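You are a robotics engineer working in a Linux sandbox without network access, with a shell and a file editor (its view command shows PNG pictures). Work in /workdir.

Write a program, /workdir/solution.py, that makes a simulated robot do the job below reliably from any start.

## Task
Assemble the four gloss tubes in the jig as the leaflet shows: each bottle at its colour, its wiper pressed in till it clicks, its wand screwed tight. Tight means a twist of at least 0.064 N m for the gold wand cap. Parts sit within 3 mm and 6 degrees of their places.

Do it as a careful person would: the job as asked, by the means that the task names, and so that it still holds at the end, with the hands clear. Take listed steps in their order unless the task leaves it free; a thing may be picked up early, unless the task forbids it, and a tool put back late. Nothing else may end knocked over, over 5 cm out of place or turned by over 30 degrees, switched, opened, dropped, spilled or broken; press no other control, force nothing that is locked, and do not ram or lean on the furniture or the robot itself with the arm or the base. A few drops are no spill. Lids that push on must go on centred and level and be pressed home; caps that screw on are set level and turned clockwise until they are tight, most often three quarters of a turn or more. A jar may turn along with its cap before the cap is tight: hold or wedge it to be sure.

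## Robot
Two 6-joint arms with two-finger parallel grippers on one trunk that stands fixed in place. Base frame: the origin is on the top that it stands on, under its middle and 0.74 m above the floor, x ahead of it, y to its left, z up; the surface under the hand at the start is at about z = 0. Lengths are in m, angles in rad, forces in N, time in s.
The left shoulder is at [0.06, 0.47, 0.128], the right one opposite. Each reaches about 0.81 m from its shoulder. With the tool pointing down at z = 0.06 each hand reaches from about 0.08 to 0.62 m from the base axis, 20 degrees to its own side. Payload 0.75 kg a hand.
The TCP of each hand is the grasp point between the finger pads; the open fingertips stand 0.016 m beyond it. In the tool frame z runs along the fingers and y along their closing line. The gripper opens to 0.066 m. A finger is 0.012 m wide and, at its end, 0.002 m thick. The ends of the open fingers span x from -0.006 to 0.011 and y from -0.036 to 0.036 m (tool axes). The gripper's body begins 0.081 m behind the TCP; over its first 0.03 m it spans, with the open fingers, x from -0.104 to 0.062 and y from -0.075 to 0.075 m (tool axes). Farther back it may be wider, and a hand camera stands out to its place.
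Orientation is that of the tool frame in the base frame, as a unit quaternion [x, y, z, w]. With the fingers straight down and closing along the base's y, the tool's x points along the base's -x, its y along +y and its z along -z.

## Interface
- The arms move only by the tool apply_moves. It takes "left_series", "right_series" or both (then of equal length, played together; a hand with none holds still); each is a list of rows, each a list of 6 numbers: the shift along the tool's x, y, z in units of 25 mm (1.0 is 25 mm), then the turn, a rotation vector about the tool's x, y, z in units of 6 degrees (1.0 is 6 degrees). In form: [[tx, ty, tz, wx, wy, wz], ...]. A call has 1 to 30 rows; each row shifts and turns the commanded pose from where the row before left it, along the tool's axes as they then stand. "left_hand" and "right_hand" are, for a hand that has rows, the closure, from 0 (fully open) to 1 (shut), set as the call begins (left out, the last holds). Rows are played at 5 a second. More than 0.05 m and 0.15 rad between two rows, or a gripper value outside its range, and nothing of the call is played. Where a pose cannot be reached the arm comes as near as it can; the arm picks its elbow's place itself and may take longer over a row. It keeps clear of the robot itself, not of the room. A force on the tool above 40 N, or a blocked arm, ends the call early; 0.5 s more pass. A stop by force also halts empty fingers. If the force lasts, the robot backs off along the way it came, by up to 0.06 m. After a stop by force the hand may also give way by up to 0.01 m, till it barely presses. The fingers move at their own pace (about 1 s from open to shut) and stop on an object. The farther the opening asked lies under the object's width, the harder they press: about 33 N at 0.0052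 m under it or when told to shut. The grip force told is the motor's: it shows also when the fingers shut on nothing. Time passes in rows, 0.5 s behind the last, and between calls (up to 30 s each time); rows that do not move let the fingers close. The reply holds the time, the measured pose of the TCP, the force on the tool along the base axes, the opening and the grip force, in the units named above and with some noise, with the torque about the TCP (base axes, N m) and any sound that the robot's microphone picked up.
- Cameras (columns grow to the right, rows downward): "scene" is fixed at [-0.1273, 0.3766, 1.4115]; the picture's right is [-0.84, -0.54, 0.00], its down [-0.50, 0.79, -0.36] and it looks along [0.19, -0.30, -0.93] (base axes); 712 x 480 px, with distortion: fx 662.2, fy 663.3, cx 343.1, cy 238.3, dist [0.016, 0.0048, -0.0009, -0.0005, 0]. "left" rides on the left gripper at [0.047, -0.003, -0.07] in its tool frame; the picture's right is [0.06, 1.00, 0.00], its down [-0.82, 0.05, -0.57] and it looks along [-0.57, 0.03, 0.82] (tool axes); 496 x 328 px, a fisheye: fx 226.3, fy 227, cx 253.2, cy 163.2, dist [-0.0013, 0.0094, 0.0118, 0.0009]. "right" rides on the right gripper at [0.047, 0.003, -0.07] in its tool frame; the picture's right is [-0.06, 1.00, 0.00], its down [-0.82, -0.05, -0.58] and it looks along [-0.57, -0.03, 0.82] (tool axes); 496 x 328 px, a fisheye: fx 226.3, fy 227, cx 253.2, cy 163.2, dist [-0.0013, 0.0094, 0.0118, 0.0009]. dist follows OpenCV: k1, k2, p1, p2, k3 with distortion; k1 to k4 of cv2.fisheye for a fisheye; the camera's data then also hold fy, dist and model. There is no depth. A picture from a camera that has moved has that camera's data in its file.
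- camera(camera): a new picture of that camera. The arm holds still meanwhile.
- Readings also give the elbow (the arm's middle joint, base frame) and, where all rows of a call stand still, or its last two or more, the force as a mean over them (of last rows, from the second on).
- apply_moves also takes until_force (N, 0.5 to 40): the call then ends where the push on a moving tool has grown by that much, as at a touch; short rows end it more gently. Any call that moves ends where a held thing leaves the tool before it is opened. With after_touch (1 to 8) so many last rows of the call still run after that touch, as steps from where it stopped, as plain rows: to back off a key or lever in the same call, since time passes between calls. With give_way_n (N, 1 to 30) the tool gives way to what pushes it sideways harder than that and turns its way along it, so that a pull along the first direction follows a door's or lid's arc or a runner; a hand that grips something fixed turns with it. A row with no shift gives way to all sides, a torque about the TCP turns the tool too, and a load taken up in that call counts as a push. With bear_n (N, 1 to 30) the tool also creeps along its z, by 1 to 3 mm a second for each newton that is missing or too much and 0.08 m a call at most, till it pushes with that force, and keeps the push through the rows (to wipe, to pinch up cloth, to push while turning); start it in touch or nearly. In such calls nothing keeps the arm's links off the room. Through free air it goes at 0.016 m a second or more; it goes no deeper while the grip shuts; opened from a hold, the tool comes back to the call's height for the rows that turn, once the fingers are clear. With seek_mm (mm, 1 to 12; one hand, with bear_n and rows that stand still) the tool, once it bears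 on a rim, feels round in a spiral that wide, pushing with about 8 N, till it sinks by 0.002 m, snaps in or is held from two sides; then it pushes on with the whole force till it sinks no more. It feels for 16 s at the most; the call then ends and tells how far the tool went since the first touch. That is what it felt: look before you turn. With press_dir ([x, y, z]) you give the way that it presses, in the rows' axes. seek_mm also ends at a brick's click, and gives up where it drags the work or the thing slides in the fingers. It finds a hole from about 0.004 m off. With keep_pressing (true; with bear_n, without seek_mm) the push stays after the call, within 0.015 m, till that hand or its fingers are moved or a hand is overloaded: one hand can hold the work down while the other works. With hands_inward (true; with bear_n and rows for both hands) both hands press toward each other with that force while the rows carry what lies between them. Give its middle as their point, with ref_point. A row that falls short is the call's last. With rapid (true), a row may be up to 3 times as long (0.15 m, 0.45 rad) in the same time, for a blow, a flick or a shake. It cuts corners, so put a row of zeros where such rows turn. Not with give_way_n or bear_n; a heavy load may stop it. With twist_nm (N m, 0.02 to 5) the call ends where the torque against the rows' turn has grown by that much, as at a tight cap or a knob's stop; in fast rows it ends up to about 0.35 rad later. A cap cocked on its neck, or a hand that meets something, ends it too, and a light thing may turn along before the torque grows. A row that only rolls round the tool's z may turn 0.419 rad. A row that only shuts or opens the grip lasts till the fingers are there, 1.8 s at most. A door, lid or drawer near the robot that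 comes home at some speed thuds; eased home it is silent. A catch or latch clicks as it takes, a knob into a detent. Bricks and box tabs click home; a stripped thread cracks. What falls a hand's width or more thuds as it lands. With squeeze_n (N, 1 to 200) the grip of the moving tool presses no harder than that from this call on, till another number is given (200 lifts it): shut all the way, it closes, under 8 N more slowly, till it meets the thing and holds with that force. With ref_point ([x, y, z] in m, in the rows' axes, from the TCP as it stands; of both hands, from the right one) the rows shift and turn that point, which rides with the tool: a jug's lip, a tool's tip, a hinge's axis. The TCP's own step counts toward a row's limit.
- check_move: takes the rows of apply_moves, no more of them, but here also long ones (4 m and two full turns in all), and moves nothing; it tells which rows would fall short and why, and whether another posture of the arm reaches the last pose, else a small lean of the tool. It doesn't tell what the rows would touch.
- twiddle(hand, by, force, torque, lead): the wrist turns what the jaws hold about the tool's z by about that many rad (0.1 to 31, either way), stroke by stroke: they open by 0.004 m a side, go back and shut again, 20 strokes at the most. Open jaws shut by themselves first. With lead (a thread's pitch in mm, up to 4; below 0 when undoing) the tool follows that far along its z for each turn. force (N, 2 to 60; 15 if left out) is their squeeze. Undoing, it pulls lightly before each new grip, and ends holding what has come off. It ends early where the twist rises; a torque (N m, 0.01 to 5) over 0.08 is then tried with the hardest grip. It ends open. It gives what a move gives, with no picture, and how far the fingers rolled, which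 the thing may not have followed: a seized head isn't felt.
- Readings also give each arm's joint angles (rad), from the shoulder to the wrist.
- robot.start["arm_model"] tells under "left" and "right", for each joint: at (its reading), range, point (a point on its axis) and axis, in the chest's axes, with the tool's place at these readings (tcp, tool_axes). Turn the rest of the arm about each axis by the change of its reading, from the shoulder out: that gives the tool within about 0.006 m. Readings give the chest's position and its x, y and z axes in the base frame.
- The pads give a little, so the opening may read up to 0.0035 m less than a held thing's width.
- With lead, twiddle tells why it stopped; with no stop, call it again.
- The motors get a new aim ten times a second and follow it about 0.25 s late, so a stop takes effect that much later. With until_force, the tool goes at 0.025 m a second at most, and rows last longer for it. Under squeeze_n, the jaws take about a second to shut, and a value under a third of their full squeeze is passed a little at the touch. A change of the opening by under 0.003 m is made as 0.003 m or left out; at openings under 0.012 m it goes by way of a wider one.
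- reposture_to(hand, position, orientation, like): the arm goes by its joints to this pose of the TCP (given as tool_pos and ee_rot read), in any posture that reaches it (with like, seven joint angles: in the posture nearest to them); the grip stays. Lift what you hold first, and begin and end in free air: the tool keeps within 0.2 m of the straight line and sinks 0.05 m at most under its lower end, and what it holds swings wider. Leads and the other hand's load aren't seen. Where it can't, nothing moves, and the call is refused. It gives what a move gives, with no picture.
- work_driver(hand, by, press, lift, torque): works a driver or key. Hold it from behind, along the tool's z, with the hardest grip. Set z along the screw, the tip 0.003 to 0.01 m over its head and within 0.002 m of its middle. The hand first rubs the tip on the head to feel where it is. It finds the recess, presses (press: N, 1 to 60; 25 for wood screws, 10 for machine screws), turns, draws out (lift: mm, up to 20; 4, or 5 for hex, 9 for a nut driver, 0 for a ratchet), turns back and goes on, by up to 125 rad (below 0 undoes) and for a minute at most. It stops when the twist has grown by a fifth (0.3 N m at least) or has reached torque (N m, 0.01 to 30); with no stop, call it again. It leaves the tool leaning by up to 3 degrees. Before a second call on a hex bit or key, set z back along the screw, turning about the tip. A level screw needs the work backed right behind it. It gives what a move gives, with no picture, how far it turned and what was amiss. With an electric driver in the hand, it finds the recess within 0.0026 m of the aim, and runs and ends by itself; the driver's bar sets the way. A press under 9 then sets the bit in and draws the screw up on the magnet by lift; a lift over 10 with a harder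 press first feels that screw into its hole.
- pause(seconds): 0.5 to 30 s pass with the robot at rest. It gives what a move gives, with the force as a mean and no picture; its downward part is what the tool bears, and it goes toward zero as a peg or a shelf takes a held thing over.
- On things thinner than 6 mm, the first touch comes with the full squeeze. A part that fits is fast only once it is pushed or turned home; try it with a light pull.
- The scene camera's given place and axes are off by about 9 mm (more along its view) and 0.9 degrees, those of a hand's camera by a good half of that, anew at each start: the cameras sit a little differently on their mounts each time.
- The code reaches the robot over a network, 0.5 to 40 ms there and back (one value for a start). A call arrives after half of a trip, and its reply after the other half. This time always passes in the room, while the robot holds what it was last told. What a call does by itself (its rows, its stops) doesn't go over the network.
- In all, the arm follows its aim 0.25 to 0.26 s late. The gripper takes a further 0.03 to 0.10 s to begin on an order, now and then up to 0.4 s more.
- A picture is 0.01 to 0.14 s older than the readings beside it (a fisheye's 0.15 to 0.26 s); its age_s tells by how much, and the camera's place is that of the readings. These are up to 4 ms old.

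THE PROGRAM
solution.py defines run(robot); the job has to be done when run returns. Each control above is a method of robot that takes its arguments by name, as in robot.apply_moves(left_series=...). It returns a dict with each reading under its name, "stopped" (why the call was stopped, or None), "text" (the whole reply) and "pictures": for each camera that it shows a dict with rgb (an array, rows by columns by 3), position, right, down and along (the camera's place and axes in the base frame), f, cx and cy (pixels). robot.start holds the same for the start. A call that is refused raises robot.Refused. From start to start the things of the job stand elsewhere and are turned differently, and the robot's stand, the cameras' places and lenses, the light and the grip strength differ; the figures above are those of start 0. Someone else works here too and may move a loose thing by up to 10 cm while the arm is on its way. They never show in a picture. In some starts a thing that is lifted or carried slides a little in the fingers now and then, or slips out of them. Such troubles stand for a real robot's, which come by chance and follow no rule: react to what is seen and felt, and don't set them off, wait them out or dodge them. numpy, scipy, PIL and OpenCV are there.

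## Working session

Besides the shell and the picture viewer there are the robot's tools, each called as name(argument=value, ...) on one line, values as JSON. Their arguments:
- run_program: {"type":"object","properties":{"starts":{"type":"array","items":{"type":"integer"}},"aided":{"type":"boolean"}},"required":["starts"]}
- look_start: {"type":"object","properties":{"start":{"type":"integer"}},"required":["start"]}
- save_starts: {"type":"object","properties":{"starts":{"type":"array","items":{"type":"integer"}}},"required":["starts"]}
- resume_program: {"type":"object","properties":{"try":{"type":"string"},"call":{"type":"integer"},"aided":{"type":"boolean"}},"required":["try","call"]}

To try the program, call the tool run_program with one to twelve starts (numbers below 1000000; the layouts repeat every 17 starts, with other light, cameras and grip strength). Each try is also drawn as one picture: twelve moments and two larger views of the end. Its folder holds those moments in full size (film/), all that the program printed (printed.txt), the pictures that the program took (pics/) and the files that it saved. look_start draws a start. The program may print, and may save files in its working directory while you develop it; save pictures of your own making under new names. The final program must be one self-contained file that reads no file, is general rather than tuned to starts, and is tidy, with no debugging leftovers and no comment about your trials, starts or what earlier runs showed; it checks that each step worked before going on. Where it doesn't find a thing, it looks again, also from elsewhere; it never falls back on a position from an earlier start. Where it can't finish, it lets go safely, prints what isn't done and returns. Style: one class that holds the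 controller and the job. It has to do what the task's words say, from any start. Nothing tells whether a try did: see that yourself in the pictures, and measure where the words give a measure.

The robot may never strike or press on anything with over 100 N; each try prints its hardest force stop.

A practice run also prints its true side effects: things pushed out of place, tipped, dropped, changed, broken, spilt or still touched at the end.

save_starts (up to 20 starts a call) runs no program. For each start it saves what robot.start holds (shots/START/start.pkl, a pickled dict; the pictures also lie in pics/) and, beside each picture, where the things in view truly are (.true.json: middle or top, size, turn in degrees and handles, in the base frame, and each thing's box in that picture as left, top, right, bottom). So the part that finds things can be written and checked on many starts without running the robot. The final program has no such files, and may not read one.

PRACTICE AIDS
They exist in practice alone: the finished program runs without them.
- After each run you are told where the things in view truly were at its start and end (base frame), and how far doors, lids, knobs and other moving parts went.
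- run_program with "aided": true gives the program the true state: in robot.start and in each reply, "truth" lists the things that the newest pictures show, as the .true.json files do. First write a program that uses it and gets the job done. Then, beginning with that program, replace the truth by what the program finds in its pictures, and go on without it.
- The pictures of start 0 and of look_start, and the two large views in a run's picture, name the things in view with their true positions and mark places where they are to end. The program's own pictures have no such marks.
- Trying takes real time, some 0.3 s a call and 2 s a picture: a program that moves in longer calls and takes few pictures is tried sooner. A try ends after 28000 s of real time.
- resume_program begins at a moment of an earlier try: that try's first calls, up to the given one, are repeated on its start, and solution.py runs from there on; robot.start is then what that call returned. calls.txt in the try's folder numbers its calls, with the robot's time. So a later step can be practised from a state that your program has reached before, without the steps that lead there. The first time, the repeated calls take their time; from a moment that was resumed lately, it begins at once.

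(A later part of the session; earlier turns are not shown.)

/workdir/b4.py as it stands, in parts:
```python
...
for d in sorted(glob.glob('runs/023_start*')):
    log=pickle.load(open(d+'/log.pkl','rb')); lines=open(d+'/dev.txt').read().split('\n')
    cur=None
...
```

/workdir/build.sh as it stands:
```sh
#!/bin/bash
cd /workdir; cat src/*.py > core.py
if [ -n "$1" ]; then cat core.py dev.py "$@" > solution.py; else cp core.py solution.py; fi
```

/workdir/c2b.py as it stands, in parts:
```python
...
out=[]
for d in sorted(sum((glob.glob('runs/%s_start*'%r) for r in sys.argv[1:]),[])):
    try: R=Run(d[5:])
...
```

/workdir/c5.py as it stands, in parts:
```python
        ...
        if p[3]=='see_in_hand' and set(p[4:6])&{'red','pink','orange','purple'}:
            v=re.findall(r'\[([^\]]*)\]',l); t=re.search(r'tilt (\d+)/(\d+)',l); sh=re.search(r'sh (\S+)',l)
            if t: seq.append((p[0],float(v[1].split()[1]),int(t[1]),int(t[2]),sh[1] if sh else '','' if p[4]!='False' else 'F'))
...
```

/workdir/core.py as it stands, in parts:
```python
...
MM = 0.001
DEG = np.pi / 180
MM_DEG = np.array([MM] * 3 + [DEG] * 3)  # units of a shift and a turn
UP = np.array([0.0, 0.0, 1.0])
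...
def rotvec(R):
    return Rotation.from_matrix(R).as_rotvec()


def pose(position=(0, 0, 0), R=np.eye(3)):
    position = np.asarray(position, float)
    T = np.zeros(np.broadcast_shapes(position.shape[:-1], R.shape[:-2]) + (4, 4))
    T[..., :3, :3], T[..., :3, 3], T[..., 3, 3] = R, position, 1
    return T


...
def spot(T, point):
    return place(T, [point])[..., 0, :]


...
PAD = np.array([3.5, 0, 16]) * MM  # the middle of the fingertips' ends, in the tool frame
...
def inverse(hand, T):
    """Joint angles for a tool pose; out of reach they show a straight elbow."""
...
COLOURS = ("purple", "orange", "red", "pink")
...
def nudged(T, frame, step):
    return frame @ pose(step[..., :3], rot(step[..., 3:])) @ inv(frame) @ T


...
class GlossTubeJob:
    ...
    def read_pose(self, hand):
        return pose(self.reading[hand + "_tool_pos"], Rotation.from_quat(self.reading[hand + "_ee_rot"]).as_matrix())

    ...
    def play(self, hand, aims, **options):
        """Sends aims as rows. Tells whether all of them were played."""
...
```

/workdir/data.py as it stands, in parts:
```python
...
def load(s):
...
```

View /workdir/viz/sheet_b8.png

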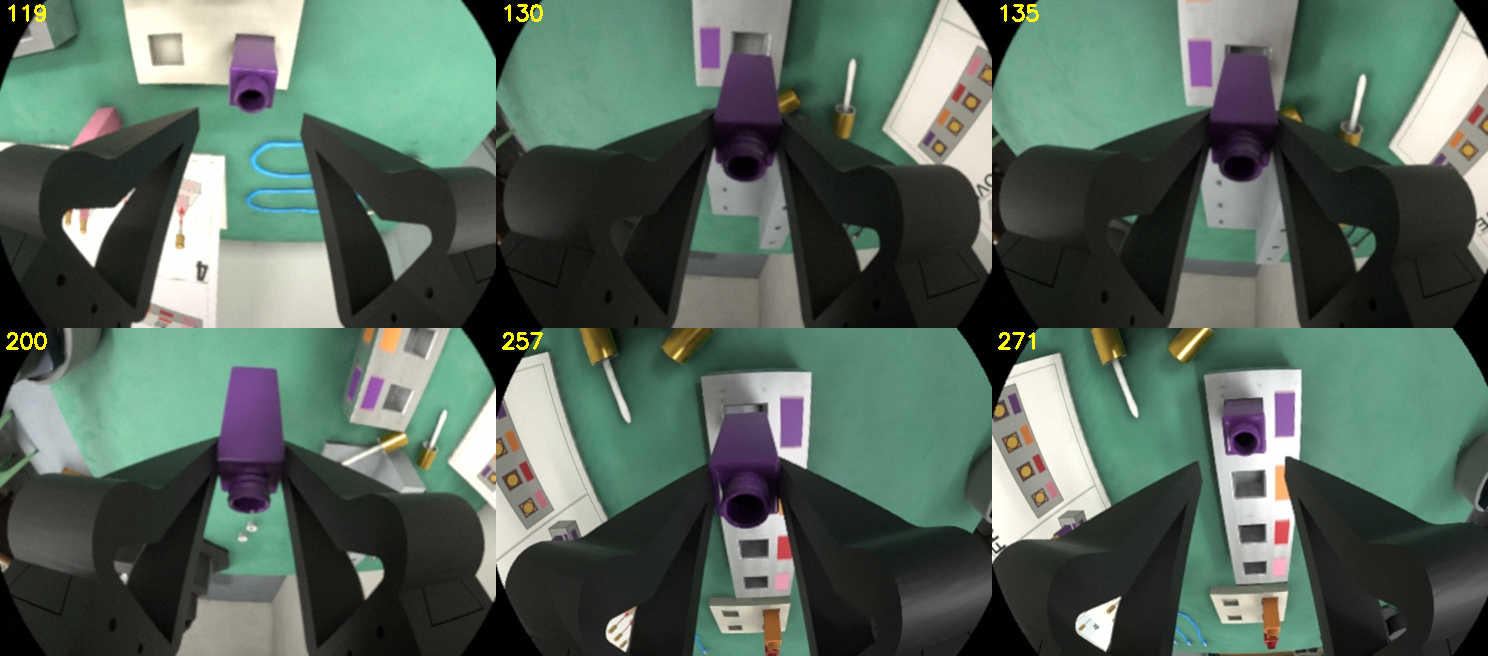

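```bash
cd /workdir && awk '$1>=95 && $1<=178' runs/018_start61/dev.txt | sed -E 's/ +/ /g' | cut -c1-170 | head -75; for r in runs/0{16,17,18,20,23}_start*; do s=${r#*start}; [ $((s%17)) = 10 ] && echo $r && grep -m1 -A12 "advance purple" $r/dev.txt | grep -E "take|push" | sed -E 's/ +/ /g'; done
```

```text
 97 171 84 see_again purple True err [ 3.7 1.8 -0.5] tilt 0/0 yaw 0.8 sh 0.58/116 last 0.34/110 n27
 99 174 84 settle [ 0.1 -0. 0.2 0.1 0.2 -0.1] 
 101 175 85 see_again purple True err [ 3.2 1.7 -0.9] tilt 0/0 yaw 0.5 sh 0.59/115 last 0.28/106 n27
 102 176 85 settle [-0.6 0.4 -0.6 0.1 0.4 -0.2] 
 103 178 85 push True [ 0.7 0.3 -0.6] F [ 1.3 -0.5 3.7]
 103 178 85 settle [ 0.7 0.3 -0.6 0.1 0.1 0.2] 
 105 179 85 fingers 0 -> 23.2 
 109 185 86 see_in_hand True purple slid [-1.7 0.1 3.6] [ 0.1 -0. -0.1] | err [6.7 1.5 0.6] tilt 1/1 yaw 0.2 w23.2 sh 0.75/109 last 0.75/109 n64
 109 185 86 see_tube purple err [5.6 1.1 0.4] tilt 0/0 yaw 0.2 sh 0.91/53 last 0.90/53 n10
 111 188 86 settle [-1.1 -0.8 -0.4 -0.2 0.6 -0.1] 
 113 189 86 see_in_hand True purple slid [-1.8 0.1 3.7] [ 0.1 0. -0.1] | err [6.7 0.8 0. ] tilt 1/1 yaw 0.4 w23.2 sh 0.73/109 last 0.73/109 n64
 113 189 87 see_tube purple err [5.7 1. 0.4] tilt 0/0 yaw 0.2 sh 0.90/57 last 0.90/57 n10
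 113 189 87 lower left
 118 193 87 settle [-0.7 0.8 -0.8 0.4 -0.1 -0.4] 
 120 195 87 settle [-0.3 -0.3 1.5 0.1 -0.1 0. ] 
 121 196 87 push True [-0.5 0.6 -3. ] F [-1.7 0.3 12. ]
 122 197 87 push True [-0.4 1. -8.8] F [-0.9 0.1 13.1]
 128 201 87 settle [-1. 0.7 1.3 -0.4 -0. 0. ] 
 132 204 87 settle [ 0.3 -0.4 -1.7 0.4 0.1 0.2] 
 133 205 87 push True [ 0.6 -1.3 -5.6] F [-3.3 4.5 7.7]
 136 207 87 settle [ 0.7 0.3 0.7 -0.2 -0.3 -0.1] 
 138 208 87 settle [-0.7 0.1 0.6 0.1 0.2 -0.1] 
 139 210 87 push True [-0.7 -1. -3.4] F [-1.2 4.1 9.3]
 140 211 87 push True [-0.6 -0.6 -9.2] F [-0.4 3.4 14.2]
 146 215 87 settle [ 1.1 0.4 -0.9 0.4 0.3 0.1] 
 148 217 87 settle [-0.9 -0.4 1.3 -0.2 0.5 -0. ] 
 149 218 87 push True [-0.9 1.1 -4.5] F [ 3.5 -5.9 13.7]
 154 221 87 settle [ 0.2 -0. -0.4 -0.2 0. -0.1] 
 155 222 87 settle [ 0.7 -0.3 1.7 -0.1 -0.4 -0.1] 
 156 223 87 push True [ 0.7 1.1 -3.8] F [ 7. -13.9 3.7]
 159 225 87 settle [-0.3 -0.4 0.6 0.1 0.3 -0. ] 
 160 226 87 settle [ 1. 0. 1.4 -0.2 -0.1 0. ] 
 161 227 87 push True [ 0.9 1.9 -6. ] F [ 7.1 -12.2 4.2]
 167 231 87 settle [-0.2 1.5 -2.3 0.5 -0.1 -0. ] 
 171 234 87 settle [ 1.1 -0.9 1.4 0.2 -0.3 0.3] 
 172 235 87 push True [ 0. 1.7 -4.5] F [ 3.1 -3.8 13.5]
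 173 236 87 !! advance the purple bottle doesn't go in shares 
 173 236 87 recover
 174 237 87 advance purple
 174 237 87 put_down left
 177 240 88 see_in_hand True purple slid [-1.6 0.1 3.4] [ 0.5 4.2 -0.5] | err [7.3 0.2 1.1] tilt 4/5 yaw 0.1 w23.2 sh 0.75/109 last 0.74/108 n64
runs/017_start44
 94 138 127 take purple@[374. 297. 37.] left a14 h55 o44 lean14 side0 c1.2
 103 180 130 push True [-1.9 -0.8 -1.4] F [ 0.2 -0.7 3.1]
runs/018_start61
 94 138 83 take purple@[374. 296. 37.] left a14 h55 o44 lean14 side0 c1.2
 103 178 85 push True [ 0.7 0.3 -0.6] F [ 1.3 -0.5 3.7]
```

```bash
cd /workdir && cat > c7.py <<'EOF'
import glob,re,pickle,numpy as np
from core import *
np.set_printoptions(precision=1,suppress=True,linewidth=200)
rows=[]
for d in sorted(sum((glob.glob('runs/%s_start*'%r) for r in ('016','018','020','023')),[])):
    L=open(d+'/dev.txt').read().split('\n'); cur=None; kind=None; log=pickle.load(open(d+'/log.pkl','rb'))
    for l in L:
        p=l.split()
        if len(p)<4: continue
        if p[3]=='take': take=' '.join(p[-7:])
        if p[3]=='see_in_hand': kind=p[5]
        if p[3]=='lower': cur=dict(run=d[5:8]+d[14:],call=p[0],hand=p[4],kind=kind,pushes=[],take=take)
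        if cur and p[3]=='push':
            v=re.findall(r'\[([^\]]*)\]',l); cur['pushes'].append([np.array(x.split(),float) for x in v])
            r=log[int(p[0])][2]; h=cur['hand']
            cur['q']=inverse(h,pose(r[h+'_tool_pos'],Rotation.from_quat(r[h+'_ee_rot']).as_matrix()))
        if cur and p[3] in('fingers','!!'): rows.append(cur); cur=None
for kinds,n in ((COLOURS,4),(('wiper',),2),(('wand',),6)):
    R=[r for r in rows if r['kind'] in kinds]; print(kinds,len(R))
    e=np.array([r['q'][2] for r in R]); extra=np.array([len(r['pushes'])>n for r in R]); F=np.array([max(norm(p[1]) for p in r['pushes']) for r in R])
    for a,b in zip((0,.7,.85,1,1.2,1.5,2),(.7,.85,1,1.2,1.5,2,3)):
        m=(e>=a)&(e<b)
        if m.any(): print('  elbow',a,b,'n',m.sum(),'retries',extra[m].sum(),'F %.0f'%F[m].mean())
    if n==4:
        for r in R:
            if len(r['pushes'])>n or r['q'][2]<1: print('    ',r['run'],r['call'],r['kind'],r['take'],'elbow %.2f'%r['q'][2],[p[0][2] for p in r['pushes']].__repr__().replace('np.float64',''))
EOF
OMP_NUM_THREADS=1 python3 c7.py | cut -c1-220; cat /tmp/bash_jobs.1000/049478abefc0/stdout
```

```text
('purple', 'orange', 'red', 'pink') 162
  elbow 0.7 0.85 n 4 retries 1 F 15
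  elbow 0.85 1 n 1 retries 0 F 16
  elbow 1 1.2 n 12 retries 1 F 14
  elbow 1.2 1.5 n 69 retries 11 F 13
  elbow 1.5 2 n 70 retries 4 F 14
  elbow 2 3 n 6 retries 0 F 14
     01634 114 purple left a14 h55 o34 lean14 side0 c1.2 elbow 0.83 [(-1.3), (2.9), (2.2), (-2.8)]
     01635 114 purple left a14 h55 o34 lean14 side0 c0.4 elbow 1.34 [(-3.4), (-6.4), (-5.4), (-4.8), (-3.8), (-3.5), (-5.5), (-2.8), (-1.3), (-2.3), (-4.8)]
     01636 140 orange left a0 h55 o44 lean0 side0 c0.2 elbow 1.42 [(-3.2), (-9.0), (-2.8), (-1.2), (-1.8), (-2.5)]
     01638 183 red left a28 h55 o34 lean28 side0 c1.2 elbow 1.40 [(-6.7), (-8.4), (0.7), (0.5), (-0.2), (-5.8)]
     01640 113 purple left a14 h55 o44 lean14 side0 c0.4 elbow 1.34 [(-3.6), (-3.2), (-1.6), (-2.1), (-2.8)]
     01641 112 purple left a14 h55 o44 lean14 side0 c1.3 elbow 0.81 [(-3.3), (0.4), (-0.7), (-2.9)]
     01641 179 red left a28 h55 o34 lean28 side0 c1.1 elbow 1.58 [(-4.3), (-5.4), (-3.1), (-2.0), (-1.3), (-2.7)]
     01861 113 purple left a14 h55 o44 lean14 side0 c1.2 elbow 0.81 [(-3.0), (-8.8), (-5.6), (-3.4), (-9.2), (-4.5), (-3.8), (-6.0), (-4.5)]
     01863 155 orange left a0 h55 o44 lean0 side0 c0.3 elbow 1.10 [(-3.1), (-8.9), (-5.3), (-3.2), (0.3), (-1.8), (-4.3)]
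     01867 215 pink left a0 h55 o34 lean0 side0 c0.2 elbow 1.87 [(-2.6), (-8.2), (-4.7), (-2.6), (-0.5), (-1.0), (-1.7)]
     01868 113 purple left a14 h55 o34 lean14 side0 c1.2 elbow 0.85 [(-1.7), (-1.8), (-1.4), (-2.1)]
     02075 114 purple left a28 h55 o44 lean28 side0 c1.3 elbow 1.28 [(1.5), (-3.5), (0.7), (-4.9), (1.1), (-2.9), (-10.6), (1.9), (-4.0), (0.5), (-4.3), (0.9), (-3.3), (-1.4), (-0.9)]
     02077 145 orange left a0 h55 o34 lean0 side0 c0.2 elbow 1.58 [(-3.3), (-9.1), (-3.3), (0.0), (-0.3), (-2.6)]
     02081 156 orange left a0 h55 o44 lean0 side0 c0.3 elbow 1.21 [(-3.7), (-5.0), (2.7), (-0.7), (-3.6)]
     02385 115 purple left a14 h55 o34 lean14 side0 c1.2 elbow 0.83 [(-0.3), (0.9), (1.6), (-3.0)]
     02385 144 orange left a14 h55 o44 lean14 side0 c0.5 elbow 1.23 [(-4.1), (-3.3), (-0.8), (-1.2), (-3.2)]
     02385 187 red left a0 h55 o44 lean0 side0 c0.4 elbow 1.30 [(-2.7), (-8.3), (-1.0), (-1.9), (-2.2), (-2.1)]
     02389 188 red left a28 h55 o34 lean28 side0 c1.1 elbow 1.37 [(-4.8), (-9.2), (0.1), (-2.3), (-7.4)]
     02392 119 purple left a28 h55 o44 lean28 side0 c1.3 elbow 1.30 [(-5.8), (-5.9), (-4.7), (-5.1), (1.4), (0.4), (-1.4), (-3.3)]
     02392 227 red left a28 h55 o44 lean28 side0 c1.2 elbow 1.55 [(-5.7), (-6.3), (-4.9), (-5.7), (-6.0), (-5.7), (-6.5)]
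     02392 331 red left a14 h55 o34 lean14 side0 c0.5 elbow 1.49 [(-3.7), (-1.1), (-0.3), (-1.2), (-3.1)]
('wiper',) 168
  elbow 0.7 0.85 n 15 retries 2 F 10
  elbow 0.85 1 n 35 retries 1 F 11
  elbow 1 1.2 n 63 retries 1 F 11
  elbow 1.2 1.5 n 39 retries 2 F 11
  elbow 1.5 2 n 14 retries 1 F 12
  elbow 2 3 n 2 retries 0 F 11
('wand',) 160
  elbow 0.7 0.85 n 1 retries 0 F 14
  elbow 0.85 1 n 1 retries 0 F 11
  elbow 1 1.2 n 19 retries 0 F 5
  elbow 1.2 1.5 n 29 retries 0 F 4
  elbow 1.5 2 n 73 retries 3 F 5
  elbow 2 3 n 37 retries 0 F 5
```

```bash
cd /workdir && cat > k1.py <<'EOF'


def run(robot):
    job = GlossTubeJob(robot); hand = "left"; arm = job.arms[hand]
    np.set_printoptions(precision=1, suppress=True)
    T0 = job.read_pose(hand); arm.aim = T0.copy(); frame = pose(spot(T0, PAD - 7 * MM * UP))
    def step(name, *amounts):
        job.play(hand, [nudged(arm.aim, frame, np.array(amounts) * MM_DEG)])
        T = job.read_pose(hand)
        print(name, amounts, (spot(T, PAD) - spot(T0, PAD)) / MM, rotvec(T[:3, :3] @ T0[:3, :3].T) / DEG, job.reading[hand + "_ft_force"], job.reading[hand + "_moment"])
    print(robot.start[hand + "_tool_pos"], robot.start[hand + "_ft_force"])
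    step("still", 0, 0, 0, 0, 0, 0)
    for a in (2, 2, -4, -2, -2, 4):
        step("yaw", 0, 0, 0, 0, 0, a)
    for x, y in ((2, 0), (-2, 2), (-2, -2), (2, -2), (0, 2)):
        step("shift", x, y, 0, 0, 0, 0)
EOF
cat core.py k1.py > solution.py; python3 - <<'EOF'
import pickle
for r,c in (('018_start61',122),):
    log=pickle.load(open('/workdir/runs/%s/log.pkl'%r,'rb')); print(log[c][2]['left_tool_pos'],log[c][2]['left_ft_force'])
EOF
for r in 018_start63:155 018_start67:215 020_start77:145 023_start85:187; do awk -v a=${r#*:} '$1>=a && $1<=a+12 && / push /' runs/${r%:*}/dev.txt | head -2; done; cat /tmp/bash_jobs.1000/049478abefc0/stdout
```

```text
[0.327, -0.0613, 0.1006] [-0.9, 0.1, 13.1]
 162  231   85      push True [-0.4  0.7 -3.1] F [-1.3  1.5  9.9]
 163  232   85      push True [-0.4  1.6 -8.9] F [-1.   1.1 18.9]
 218  295   93      push True [-0.5  0.6 -2.6] F [-1.4 -0.2  7.9]
 219  296   93      push True [-0.4  0.7 -8.2] F [-4.1  2.9 23.4]
 155  242  141      push True [-1.   0.5 -3.3] F [ 0.1  1.2 15.4]
 156  244  141      push True [-0.9  0.5 -9.1] F [-1.3  4.1 18.8]
 194  269   98      push True [-1.4  0.  -2.7] F [-0.4  0.1  3.6]
 195  270   98      push True [-1.1  0.1 -8.3] F [-1.4  0.9 13.5]
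```

resume_program(try="runs/018_start61", call=122, aided=true)

```text
start 61: the program ran to its end; ended at 205 s after 12 calls; force stops 0; side effects: gloss purple is still touched; picture: runs/025_start61/film.png
truly, at the start (base frame, m): capping jig middle [0.318, 0.023, 0.017], turned -90.0 degrees; pink gloss bottle middle [0.445, 0.148, 0.037], turned -85.0 degrees; red gloss bottle middle [0.306, 0.294, 0.043], turned -90.0 degrees; orange gloss bottle middle [0.306, 0.23, 0.043], turned -90.0 degrees; purple gloss bottle middle [0.37, 0.294, 0.043], turned -90.0 degrees; neck wiper middle [0.235, -0.181, 0.006], turned 16.0 degrees; gold wand cap middle [0.341, -0.142, 0.011], turned -33.0 degrees; neck wiper middle [0.191, -0.357, 0.006], turned -24.0 degrees; gold wand cap middle [0.445, -0.219, 0.01], turned 177.0 degrees; neck wiper middle [0.21, -0.225, 0.006], turned -49.0 degrees; gold wand cap middle [0.463, -0.304, 0.011], turned 79.0 degrees; neck wiper middle [0.205, -0.32, 0.006], turned 56.0 degrees; gold wand cap middle [0.427, -0.111, 0.01], turned 100.0 degrees; wand rack middle [0.338, -0.248, 0.034], turned -90.0 degrees; bottle board middle [0.338, 0.262, 0.008], turned -90.0 degrees; gloss tube leaflet middle [0.588, 0.063, 0.133], turned -90.0 degrees
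truly, at the end (base frame, m): capping jig middle [0.318, 0.023, 0.017], turned -90.0 degrees; pink gloss bottle middle [0.445, 0.148, 0.037], turned -85.0 degrees; red gloss bottle middle [0.306, 0.294, 0.043], turned -90.0 degrees; orange gloss bottle middle [0.306, 0.23, 0.043], turned -90.0 degrees; purple gloss bottle middle [0.326, -0.064, 0.048], turned -180.0 degrees; neck wiper middle [0.235, -0.181, 0.006], turned 16.0 degrees; gold wand cap middle [0.341, -0.142, 0.011], turned -33.0 degrees; neck wiper middle [0.191, -0.357, 0.006], turned -24.0 degrees; gold wand cap middle [0.445, -0.219, 0.01], turned 177.0 degrees; neck wiper middle [0.21, -0.225, 0.006], turned -49.0 degrees; gold wand cap middle [0.463, -0.304, 0.011], turned 79.0 degrees; neck wiper middle [0.205, -0.32, 0.006], turned 56.0 degrees; gold wand cap middle [0.427, -0.111, 0.01], turned 100.0 degrees; wand rack middle [0.338, -0.248, 0.034], turned -90.0 degrees; gloss tube leaflet middle [0.588, 0.063, 0.133], turned -90.0 degrees; black hose plug middle [0.471, -0.457, 0.007], turned 0.0 degrees
[0.3272, -0.0615, 0.1008] [-0.7, -0.7, 12.1]
still (0, 0, 0, 0, 0, 0) [ -0.2   0.3 -10.4] [0.7 0.3 0. ] [0.5, -3.5, 4.2] [0.0, 0.16, 0.04]
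yaw (0, 0, 0, 0, 0, 2) [ -0.3  -0.1 -14. ] [0.8 0.3 1.2] [3.2, -8.7, 5.8] [-0.03, 0.14, -0.17]
yaw (0, 0, 0, 0, 0, 2) [ -0.5  -0.  -14.4] [1.  0.2 2. ] [-1.2, 0.6, 5.4] [-0.19, 0.05, -0.37]
yaw (0, 0, 0, 0, 0, -4) [ -0.3   0.3 -14.4] [0.9 0.1 0.2] [-3.6, 3.4, -0.1] [-0.17, -0.09, 0.05]
yaw (0, 0, 0, 0, 0, -2) [ -0.8   0.7 -14.2] [ 1.   0.2 -1.1] [-5.3, 7.9, -2.4] [-0.37, -0.16, 0.25]
yaw (0, 0, 0, 0, 0, -2) [ -0.4   1.2 -14.2] [ 1.   0.7 -2.3] [-6.2, 8.5, -1.2] [-0.28, -0.13, 0.42]
yaw (0, 0, 0, 0, 0, 4) [ -0.2   1.4 -16.3] [ 1.3  0.6 -0.6] [3.1, -6.0, 2.9] [0.03, 0.14, -0.05]
shift (2, 0, 0, 0, 0, 0) [ -0.    1.3 -17.2] [ 1.2  0.5 -0.5] [-2.5, 1.6, 0.8] [-0.06, 0.05, -0.03]
shift (-2, 2, 0, 0, 0, 0) [ -0.5   1.5 -21.4] [ 1.1  0.6 -0.5] [7.1, -14.2, 7.5] [0.05, 0.01, -0.04]
shift (-2, -2, 0, 0, 0, 0) [ -0.5   1.6 -21.3] [ 1.1  0.6 -0.5] [4.6, -8.0, 3.3] [-0.08, 0.04, -0.07]
shift (2, -2, 0, 0, 0, 0) [ -0.5   1.5 -20.2] [ 1.3  0.6 -0.5] [-5.7, 8.8, -4.2] [-0.36, -0.09, 0.04]
shift (0, 2, 0, 0, 0, 0) [ -0.5   1.5 -20.1] [ 1.3  0.6 -0.5] [3.8, -8.6, 1.1] [-0.07, 0.05, -0.05]
```

resume_program(try="runs/018_start63", call=163, aided=true)

```text
start 63: the program ran to its end; ended at 241 s after 12 calls; force stops 0; side effects: gloss orange is still touched; picture: runs/026_start63/film.png
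truly, at the start (base frame, m): capping jig middle [0.268, 0.023, 0.017], turned -90.0 degrees; pink gloss bottle middle [0.347, 0.118, 0.037], turned 178.0 degrees; red gloss bottle middle [0.256, 0.294, 0.043], turned -90.0 degrees; orange gloss bottle middle [0.145, 0.072, 0.037], turned 76.0 degrees; purple gloss bottle middle [0.32, 0.294, 0.043], turned -90.0 degrees; neck wiper middle [0.278, -0.201, 0.014], turned 88.0 degrees; gold wand cap middle [0.274, -0.116, 0.011], turned 99.0 degrees; neck wiper middle [0.236, -0.258, 0.014], turned 33.0 degrees; gold wand cap middle [0.356, -0.315, 0.011], turned -6.0 degrees; neck wiper middle [0.18, -0.279, 0.006], turned -133.0 degrees; gold wand cap middle [0.352, -0.379, 0.01], turned 18.0 degrees; neck wiper middle [0.264, -0.338, 0.014], turned 77.0 degrees; gold wand cap middle [0.182, -0.161, 0.01], turned -128.0 degrees; gloss tube leaflet middle [0.527, 0.003, 0.133], turned -105.0 degrees; wand rack middle [0.288, -0.248, 0.034], turned -90.0 degrees; black air hose middle [0.443, -0.345, 0.004]
truly, at the end (base frame, m): capping jig middle [0.268, 0.023, 0.017], turned -90.0 degrees; pink gloss bottle middle [0.347, 0.118, 0.037], turned 178.0 degrees; red gloss bottle middle [0.255, 0.294, 0.043], turned -90.0 degrees; orange gloss bottle middle [0.276, -0.006, 0.053], turned 90.0 degrees; purple gloss bottle middle [0.276, -0.064, 0.047], turned -180.0 degrees; neck wiper middle [0.278, -0.201, 0.014], turned 88.0 degrees; gold wand cap middle [0.274, -0.116, 0.011], turned 99.0 degrees; neck wiper middle [0.236, -0.258, 0.014], turned 33.0 degrees; gold wand cap middle [0.356, -0.315, 0.011], turned -6.0 degrees; neck wiper middle [0.18, -0.279, 0.006], turned -133.0 degrees; gold wand cap middle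 [0.352, -0.379, 0.01], turned 18.0 degrees; neck wiper middle [0.264, -0.338, 0.014], turned 77.0 degrees; gold wand cap middle [0.182, -0.161, 0.01], turned -128.0 degrees; gloss tube leaflet middle [0.527, 0.003, 0.133], turned -105.0 degrees; wand rack middle [0.288, -0.248, 0.034], turned -90.0 degrees; bottle board middle [0.287, 0.262, 0.008], turned -90.0 degrees
[0.2739, -0.0182, 0.0943] [-1.0, 0.6, 18.5]
still (0, 0, 0, 0, 0, 0) [ -0.4  -0.2 -10.8] [0.5 0.2 0.2] [1.5, -0.9, 2.5] [0.14, 0.12, 0.01]
yaw (0, 0, 0, 0, 0, 2) [ -0.5  -0.1 -11. ] [0.5 0.1 1.1] [-1.8, 4.3, 2.2] [-0.16, 0.04, -0.18]
yaw (0, 0, 0, 0, 0, 2) [ -0.7   0.  -11.1] [0.6 0.  2.3] [-2.5, 4.4, 2.3] [-0.16, 0.07, -0.46]
yaw (0, 0, 0, 0, 0, -4) [ -0.8   0.2 -11.4] [0.6 0.1 0.3] [1.3, -2.8, 2.8] [0.22, -0.01, 0.01]
yaw (0, 0, 0, 0, 0, -2) [ -0.7   0.3 -11.6] [ 0.8  0.  -0.8] [0.1, -0.3, 4.2] [0.05, 0.04, 0.24]
yaw (0, 0, 0, 0, 0, -2) [ -0.7   0.1 -11.8] [ 0.6  0.3 -2.3] [0.3, -3.2, 6.0] [0.18, 0.07, 0.4]
yaw (0, 0, 0, 0, 0, 4) [ -0.3   0.4 -11.8] [ 0.7  0.3 -0.5] [-0.8, 1.1, 1.2] [-0.1, 0.03, -0.06]
shift (2, 0, 0, 0, 0, 0) [ -0.3   0.1 -13.2] [ 0.7  0.4 -0.3] [-3.7, 7.9, -0.9] [-0.24, -0.08, -0.02]
shift (-2, 2, 0, 0, 0, 0) [ -1.    0.4 -16.8] [ 0.8  0.3 -0.5] [4.1, -9.4, 3.0] [-0.09, 0.07, -0.05]
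shift (-2, -2, 0, 0, 0, 0) [ -1.1   0.4 -17. ] [ 0.8  0.3 -0.3] [1.6, -1.3, -0.1] [-0.29, -0.07, -0.06]
shift (2, -2, 0, 0, 0, 0) [ -0.9   0.2 -14.7] [ 1.   0.5 -0.2] [-2.7, 9.1, -0.3] [-0.15, -0.05, 0.0]
shift (0, 2, 0, 0, 0, 0) [ -0.9   0.2 -14.8] [ 1.   0.5 -0.2] [1.2, -3.6, 1.6] [0.01, 0.05, 0.02]
```

resume_program(try="runs/020_start77", call=156, aided=true)

```text
start 77: the program ran to its end; ended at 252 s after 12 calls; force stops 0; side effects: gloss orange is still touched; picture: runs/027_start77/film.png
truly, at the start (base frame, m): capping jig middle [0.168, 0.073, 0.017], turned -90.0 degrees; pink gloss bottle middle [0.22, 0.28, 0.043], turned -90.0 degrees; red gloss bottle middle [-0.038, 0.302, 0.037], turned 1.0 degrees; orange gloss bottle middle [0.053, 0.178, 0.037], turned -14.0 degrees; purple gloss bottle middle [0.22, 0.344, 0.043], turned -90.0 degrees; neck wiper middle [0.182, -0.149, 0.014], turned 81.0 degrees; gold wand cap middle [0.163, -0.257, 0.019], turned 144.0 degrees; neck wiper middle [0.087, -0.291, 0.006], turned 141.0 degrees; gold wand cap middle [0.284, -0.312, 0.011], turned -129.0 degrees; neck wiper middle [0.119, -0.333, 0.006], turned -160.0 degrees; gold wand cap middle [0.294, -0.1, 0.011], turned -28.0 degrees; neck wiper middle [0.019, -0.282, 0.006], turned -144.0 degrees; gold wand cap middle [0.317, -0.194, 0.011], turned 74.0 degrees; gloss tube leaflet middle [0.418, 0.077, 0.133], turned -86.0 degrees; black hose plug middle [0.365, -0.407, 0.007], turned 0.0 degrees; black hose plug middle [0.406, -0.407, 0.007], turned 0.0 degrees
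truly, at the end (base frame, m): capping jig middle [0.168, 0.073, 0.017], turned -90.0 degrees; pink gloss bottle middle [0.22, 0.28, 0.043], turned -90.0 degrees; red gloss bottle middle [-0.038, 0.302, 0.037], turned 1.0 degrees; orange gloss bottle middle [0.176, 0.044, 0.054], turned 1.0 degrees; purple gloss bottle middle [0.176, -0.014, 0.047], turned -90.0 degrees; neck wiper middle [0.182, -0.149, 0.014], turned 81.0 degrees; gold wand cap middle [0.163, -0.257, 0.019], turned 144.0 degrees; neck wiper middle [0.087, -0.291, 0.006], turned 141.0 degrees; gold wand cap middle [0.284, -0.312, 0.011], turned -129.0 degrees; neck wiper middle [0.119, -0.333, 0.006], turned -160.0 degrees; gold wand cap middle [0.294, -0.1, 0.011], turned -28.0 degrees; neck wiper middle [0.019, -0.282, 0.006], turned -144.0 degrees; gold wand cap middle [0.317, -0.194, 0.011], turned 74.0 degrees; gloss tube leaflet middle [0.418, 0.077, 0.133], turned -86.0 degrees; wand rack middle [0.176, -0.2, 0.034], turned -88.0 degrees; black hose plug middle [0.321, -0.407, 0.007], turned 0.0 degrees
[0.1849, 0.0474, 0.0942] [-1.6, 4.2, 19.4]
still (0, 0, 0, 0, 0, 0) [ 0.   0.1 -0.2] [0. 0. 0.] [-0.4, 4.1, 14.2] [0.46, 0.33, -0.1]
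yaw (0, 0, 0, 0, 0, 2) [ 0.1  0.2 -9. ] [0.6 0.1 1.2] [0.8, -0.4, 6.6] [0.29, 0.15, -0.28]
yaw (0, 0, 0, 0, 0, 2) [ 0.2  0.1 -9.8] [0.5 0.1 2.2] [0.9, -3.5, 10.9] [0.34, 0.14, -0.47]
yaw (0, 0, 0, 0, 0, -4) [  0.1  -0.  -10.5] [0.4 0.1 0.8] [0.1, -1.7, 2.5] [0.21, 0.1, 0.06]
yaw (0, 0, 0, 0, 0, -2) [ -0.    0.  -11.4] [ 0.3  0.1 -0.6] [0.3, -3.1, 4.9] [0.15, 0.03, 0.19]
yaw (0, 0, 0, 0, 0, -2) [ -0.2   0.1 -11.5] [ 0.4  0.3 -1.9] [-0.3, -2.6, 6.3] [0.16, 0.02, 0.4]
yaw (0, 0, 0, 0, 0, 4) [ -0.3   0.8 -12.6] [0.4 0.3 0. ] [0.2, -3.0, 1.6] [0.22, 0.01, -0.03]
shift (2, 0, 0, 0, 0, 0) [ -0.1   0.8 -12.7] [0.3 0.2 0.2] [-0.2, -2.0, 1.5] [0.06, 0.0, -0.02]
shift (-2, 2, 0, 0, 0, 0) [ -0.2   0.7 -14.9] [0.2 0.2 0.2] [1.7, -8.3, 2.7] [-0.04, -0.01, -0.06]
shift (-2, -2, 0, 0, 0, 0) [ -0.3   0.8 -14.9] [0.2 0.2 0.2] [1.4, -2.6, -1.2] [-0.24, -0.08, -0.03]
shift (2, -2, 0, 0, 0, 0) [ -0.4   0.7 -13.8] [0.3 0.2 0.3] [-1.4, 5.4, -3.2] [-0.33, -0.08, -0.05]
shift (0, 2, 0, 0, 0, 0) [ -0.3   0.6 -13.7] [0.3 0.2 0.3] [-0.7, -0.2, -0.1] [-0.16, -0.01, -0.02]
```

resume_program(try="runs/023_start85", call=195, aided=true)

```text
start 85: the program ran to its end; ended at 279 s after 12 calls; force stops 0; side effects: gloss red is still touched; picture: runs/028_start85/film.png
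truly, at the start (base frame, m): capping jig middle [0.318, 0.023, 0.017], turned -90.0 degrees; pink gloss bottle middle [0.382, 0.236, 0.043], turned -86.0 degrees; red gloss bottle middle [0.236, 0.378, 0.037], turned -124.0 degrees; orange gloss bottle middle [0.121, 0.184, 0.037], turned -49.0 degrees; purple gloss bottle middle [0.378, 0.3, 0.043], turned -86.0 degrees; neck wiper middle [0.232, -0.13, 0.006], turned -175.0 degrees; gold wand cap middle [0.453, 0.039, 0.011], turned -47.0 degrees; neck wiper middle [0.213, -0.211, 0.006], turned 19.0 degrees; gold wand cap middle [0.254, -0.407, 0.011], turned -107.0 degrees; neck wiper middle [0.13, -0.359, 0.006], turned 173.0 degrees; gold wand cap middle [0.438, -0.169, 0.011], turned -150.0 degrees; neck wiper middle [0.254, -0.297, 0.006], turned -138.0 degrees; gold wand cap middle [0.448, -0.388, 0.011], turned -138.0 degrees; wand rack middle [0.338, -0.248, 0.034], turned -90.0 degrees; gloss tube leaflet middle [0.584, 0.021, 0.133], turned -87.0 degrees; black air hose middle [0.493, -0.345, 0.004]
truly, at the end (base frame, m): capping jig middle [0.318, 0.023, 0.017], turned -90.0 degrees; pink gloss bottle middle [0.381, 0.236, 0.043], turned -86.0 degrees; red gloss bottle middle [0.326, 0.052, 0.053], turned -90.0 degrees; orange gloss bottle middle [0.326, -0.006, 0.047], turned 0.0 degrees; purple gloss bottle middle [0.326, -0.064, 0.047], turned 179.0 degrees; neck wiper middle [0.232, -0.13, 0.006], turned -175.0 degrees; gold wand cap middle [0.453, 0.039, 0.011], turned -47.0 degrees; neck wiper middle [0.213, -0.211, 0.006], turned 19.0 degrees; gold wand cap middle [0.254, -0.407, 0.011], turned -107.0 degrees; neck wiper middle [0.13, -0.359, 0.006], turned 173.0 degrees; gold wand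 cap middle [0.438, -0.169, 0.011], turned -150.0 degrees; neck wiper middle [0.254, -0.297, 0.006], turned -138.0 degrees; gold wand cap middle [0.448, -0.388, 0.011], turned -138.0 degrees; bottle board middle [0.347, 0.266, 0.008], turned -86.0 degrees; gloss tube leaflet middle [0.584, 0.021, 0.133], turned -87.0 degrees; wand rack middle [0.338, -0.248, 0.034], turned -90.0 degrees
[0.3331, 0.0572, 0.0939] [-1.7, 2.1, 14.0]
still (0, 0, 0, 0, 0, 0) [-0.1  0.  -0.2] [ 0.   0.  -0.1] [-2.5, 1.9, 13.7] [0.42, 0.23, -0.01]
yaw (0, 0, 0, 0, 0, 2) [ 0.2  0.3 -9.1] [0.4 0.3 1.5] [0.4, -0.9, 6.0] [0.13, 0.29, -0.08]
yaw (0, 0, 0, 0, 0, 2) [ 0.2  0.3 -9.4] [0.4 0.2 2.1] [0.6, -1.4, 6.8] [0.18, 0.2, -0.43]
yaw (0, 0, 0, 0, 0, -4) [  0.    0.6 -10.7] [0.4 0.2 0.3] [1.1, -3.4, 3.7] [0.13, 0.1, -0.01]
yaw (0, 0, 0, 0, 0, -2) [ -0.    0.4 -11.6] [ 0.3  0.1 -1.1] [2.8, -4.4, 5.1] [0.08, 0.14, 0.1]
yaw (0, 0, 0, 0, 0, -2) [  0.1   0.4 -11.7] [ 0.3  0.1 -1.8] [2.1, -4.8, 6.2] [0.11, 0.12, 0.45]
yaw (0, 0, 0, 0, 0, 4) [  0.1   0.4 -11.9] [ 0.3  0.1 -0.2] [2.1, -2.7, 2.5] [0.06, 0.1, 0.0]
shift (2, 0, 0, 0, 0, 0) [  0.4   0.6 -12.1] [ 0.3  0.1 -0.1] [-1.2, 0.5, 1.5] [0.02, 0.08, 0.01]
shift (-2, 2, 0, 0, 0, 0) [ -0.2   0.8 -14.3] [ 0.2  0.1 -0.1] [3.4, -7.4, 2.1] [-0.06, 0.04, -0.03]
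shift (-2, -2, 0, 0, 0, 0) [ -0.3   0.9 -14.8] [ 0.2  0.1 -0.1] [5.3, -5.9, 2.1] [-0.1, 0.01, -0.07]
shift (2, -2, 0, 0, 0, 0) [ -0.3   0.8 -14.8] [ 0.2  0.1 -0.1] [-3.3, 4.4, -1.5] [-0.29, -0.14, 0.0]
shift (0, 2, 0, 0, 0, 0) [ -0.3   0.8 -14.8] [ 0.2  0.1 -0.1] [0.8, -1.9, 2.1] [-0.14, -0.03, -0.02]
```

resume_program(try="runs/018_start67", call=219, aided=true)

```text
start 67: the program ran to its end; ended at 305 s after 12 calls; force stops 0; side effects: gloss pink is still touched; picture: runs/029_start67/film.png
truly, at the start (base frame, m): capping jig middle [0.268, 0.073, 0.017], turned -90.0 degrees; pink gloss bottle middle [0.364, 0.163, 0.037], turned 87.0 degrees; red gloss bottle middle [0.159, 0.359, 0.037], turned 19.0 degrees; orange gloss bottle middle [0.119, 0.154, 0.037], turned -103.0 degrees; purple gloss bottle middle [0.322, 0.348, 0.043], turned -93.0 degrees; neck wiper middle [0.26, -0.145, 0.014], turned -109.0 degrees; gold wand cap middle [0.228, -0.115, 0.015], turned 169.0 degrees; neck wiper middle [0.123, -0.289, 0.006], turned -116.0 degrees; gold wand cap middle [0.27, -0.07, 0.01], turned 173.0 degrees; neck wiper middle [0.182, -0.215, 0.006], turned -85.0 degrees; gold wand cap middle [0.36, 0.074, 0.01], turned -113.0 degrees; neck wiper middle [0.167, -0.274, 0.006], turned 77.0 degrees; gold wand cap middle [0.297, -0.32, 0.019], turned -167.0 degrees; gloss tube leaflet middle [0.528, 0.048, 0.133], turned -89.0 degrees; wand rack middle [0.288, -0.198, 0.034], turned -90.0 degrees; black air hose middle [0.443, -0.295, 0.004]
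truly, at the end (base frame, m): capping jig middle [0.268, 0.073, 0.017], turned -90.0 degrees; pink gloss bottle middle [0.277, 0.16, 0.057], turned 90.0 degrees; red gloss bottle middle [0.276, 0.102, 0.047], turned -90.0 degrees; orange gloss bottle middle [0.276, 0.044, 0.047], turned -90.0 degrees; purple gloss bottle middle [0.276, -0.014, 0.047], turned -180.0 degrees; neck wiper middle [0.26, -0.145, 0.014], turned -109.0 degrees; gold wand cap middle [0.228, -0.115, 0.015], turned 169.0 degrees; neck wiper middle [0.123, -0.289, 0.006], turned -116.0 degrees; gold wand cap middle [0.27, -0.07, 0.01], turned 173.0 degrees; neck wiper middle [0.182, -0.215, 0.006], turned -85.0 degrees; gold wand cap middle [0.36, 0.074, 0.01], turned -113.0 degrees; neck wiper middle [0.167, -0.274, 0.006], turned 77.0 degrees; gold wand cap middle [0.297, -0.32, 0.019], turned -167.0 degrees; bottle board middle [0.288, 0.319, 0.008], turned -92.0 degrees; gloss tube leaflet middle [0.528, 0.048, 0.133], turned -89.0 degrees; wand rack middle [0.288, -0.198, 0.034], turned -90.0 degrees
[0.2747, 0.1596, 0.0939] [-3.6, 3.1, 23.0]
still (0, 0, 0, 0, 0, 0) [ 0.   0.  -0.1] [0. 0. 0.] [-3.9, 2.6, 24.0] [0.52, 0.24, 0.06]
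yaw (0, 0, 0, 0, 0, 2) [-0.1  0.1 -0.1] [-0.  -0.   0.6] [-4.1, 6.1, 18.7] [0.15, 0.2, -0.16]
yaw (0, 0, 0, 0, 0, 2) [-0.1  0.3 -0.2] [-0.  -0.   2.8] [-4.0, 6.2, 17.9] [0.15, 0.2, -0.23]
yaw (0, 0, 0, 0, 0, -4) [ 0.6 -0.1 -7.8] [0.5 0.3 0.2] [0.5, -0.7, 2.5] [0.15, 0.13, 0.03]
yaw (0, 0, 0, 0, 0, -2) [ 0.1  0.1 -8.6] [ 0.5  0.5 -1.1] [0.6, -0.1, 5.7] [0.26, 0.16, 0.21]
yaw (0, 0, 0, 0, 0, -2) [ 0.2  0.1 -8.8] [ 0.5  0.5 -2.1] [-0.3, -1.5, 7.4] [0.19, 0.1, 0.54]
yaw (0, 0, 0, 0, 0, 4) [ 0.3 -0.1 -8.9] [ 0.4  0.3 -0.3] [0.4, -1.4, 2.2] [0.16, 0.16, 0.0]
shift (2, 0, 0, 0, 0, 0) [ 0.3 -0.  -9.1] [ 0.4  0.3 -0.3] [-2.3, 1.6, 0.9] [-0.01, 0.02, -0.02]
shift (-2, 2, 0, 0, 0, 0) [  0.4   0.7 -10.4] [ 0.4  0.3 -0.3] [1.7, -4.0, 2.4] [0.03, 0.09, -0.03]
shift (-2, -2, 0, 0, 0, 0) [  0.1   0.6 -10.6] [ 0.4  0.3 -0.2] [3.0, -3.4, 2.6] [-0.05, -0.01, -0.06]
shift (2, -2, 0, 0, 0, 0) [  0.3   0.5 -11.2] [ 0.4  0.3 -0.2] [-2.8, 5.6, 0.3] [-0.18, -0.11, -0.01]
shift (0, 2, 0, 0, 0, 0) [  0.3   0.4 -11.4] [ 0.5  0.3 -0.2] [-1.8, 2.4, -0.6] [-0.06, -0.04, 0.02]
```

```bash
cd /workdir && ./build.sh && md5sum solution.py sol_024.py && wc -l src/*.py && ls runs | tail -5 && df -h /workdir /tmp | cat
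```

```text
53b2a92dcc51182a963ce9208e309dc9  solution.py
53b2a92dcc51182a963ce9208e309dc9  sol_024.py
   24 src/00_head.py
  174 src/10_geom.py
  228 src/20_world.py
  293 src/30_vision.py
  356 src/50_motion.py
  301 src/60_seeing.py
  401 src/70_job.py
 1777 total
025_start61
026_start63
027_start77
028_start85
029_start67
Filesystem      Size  Used Avail Use% Mounted on
/dev/vda        252G  9.1G   73G  12% /
/dev/vda        252G  9.1G   73G  12% /
```

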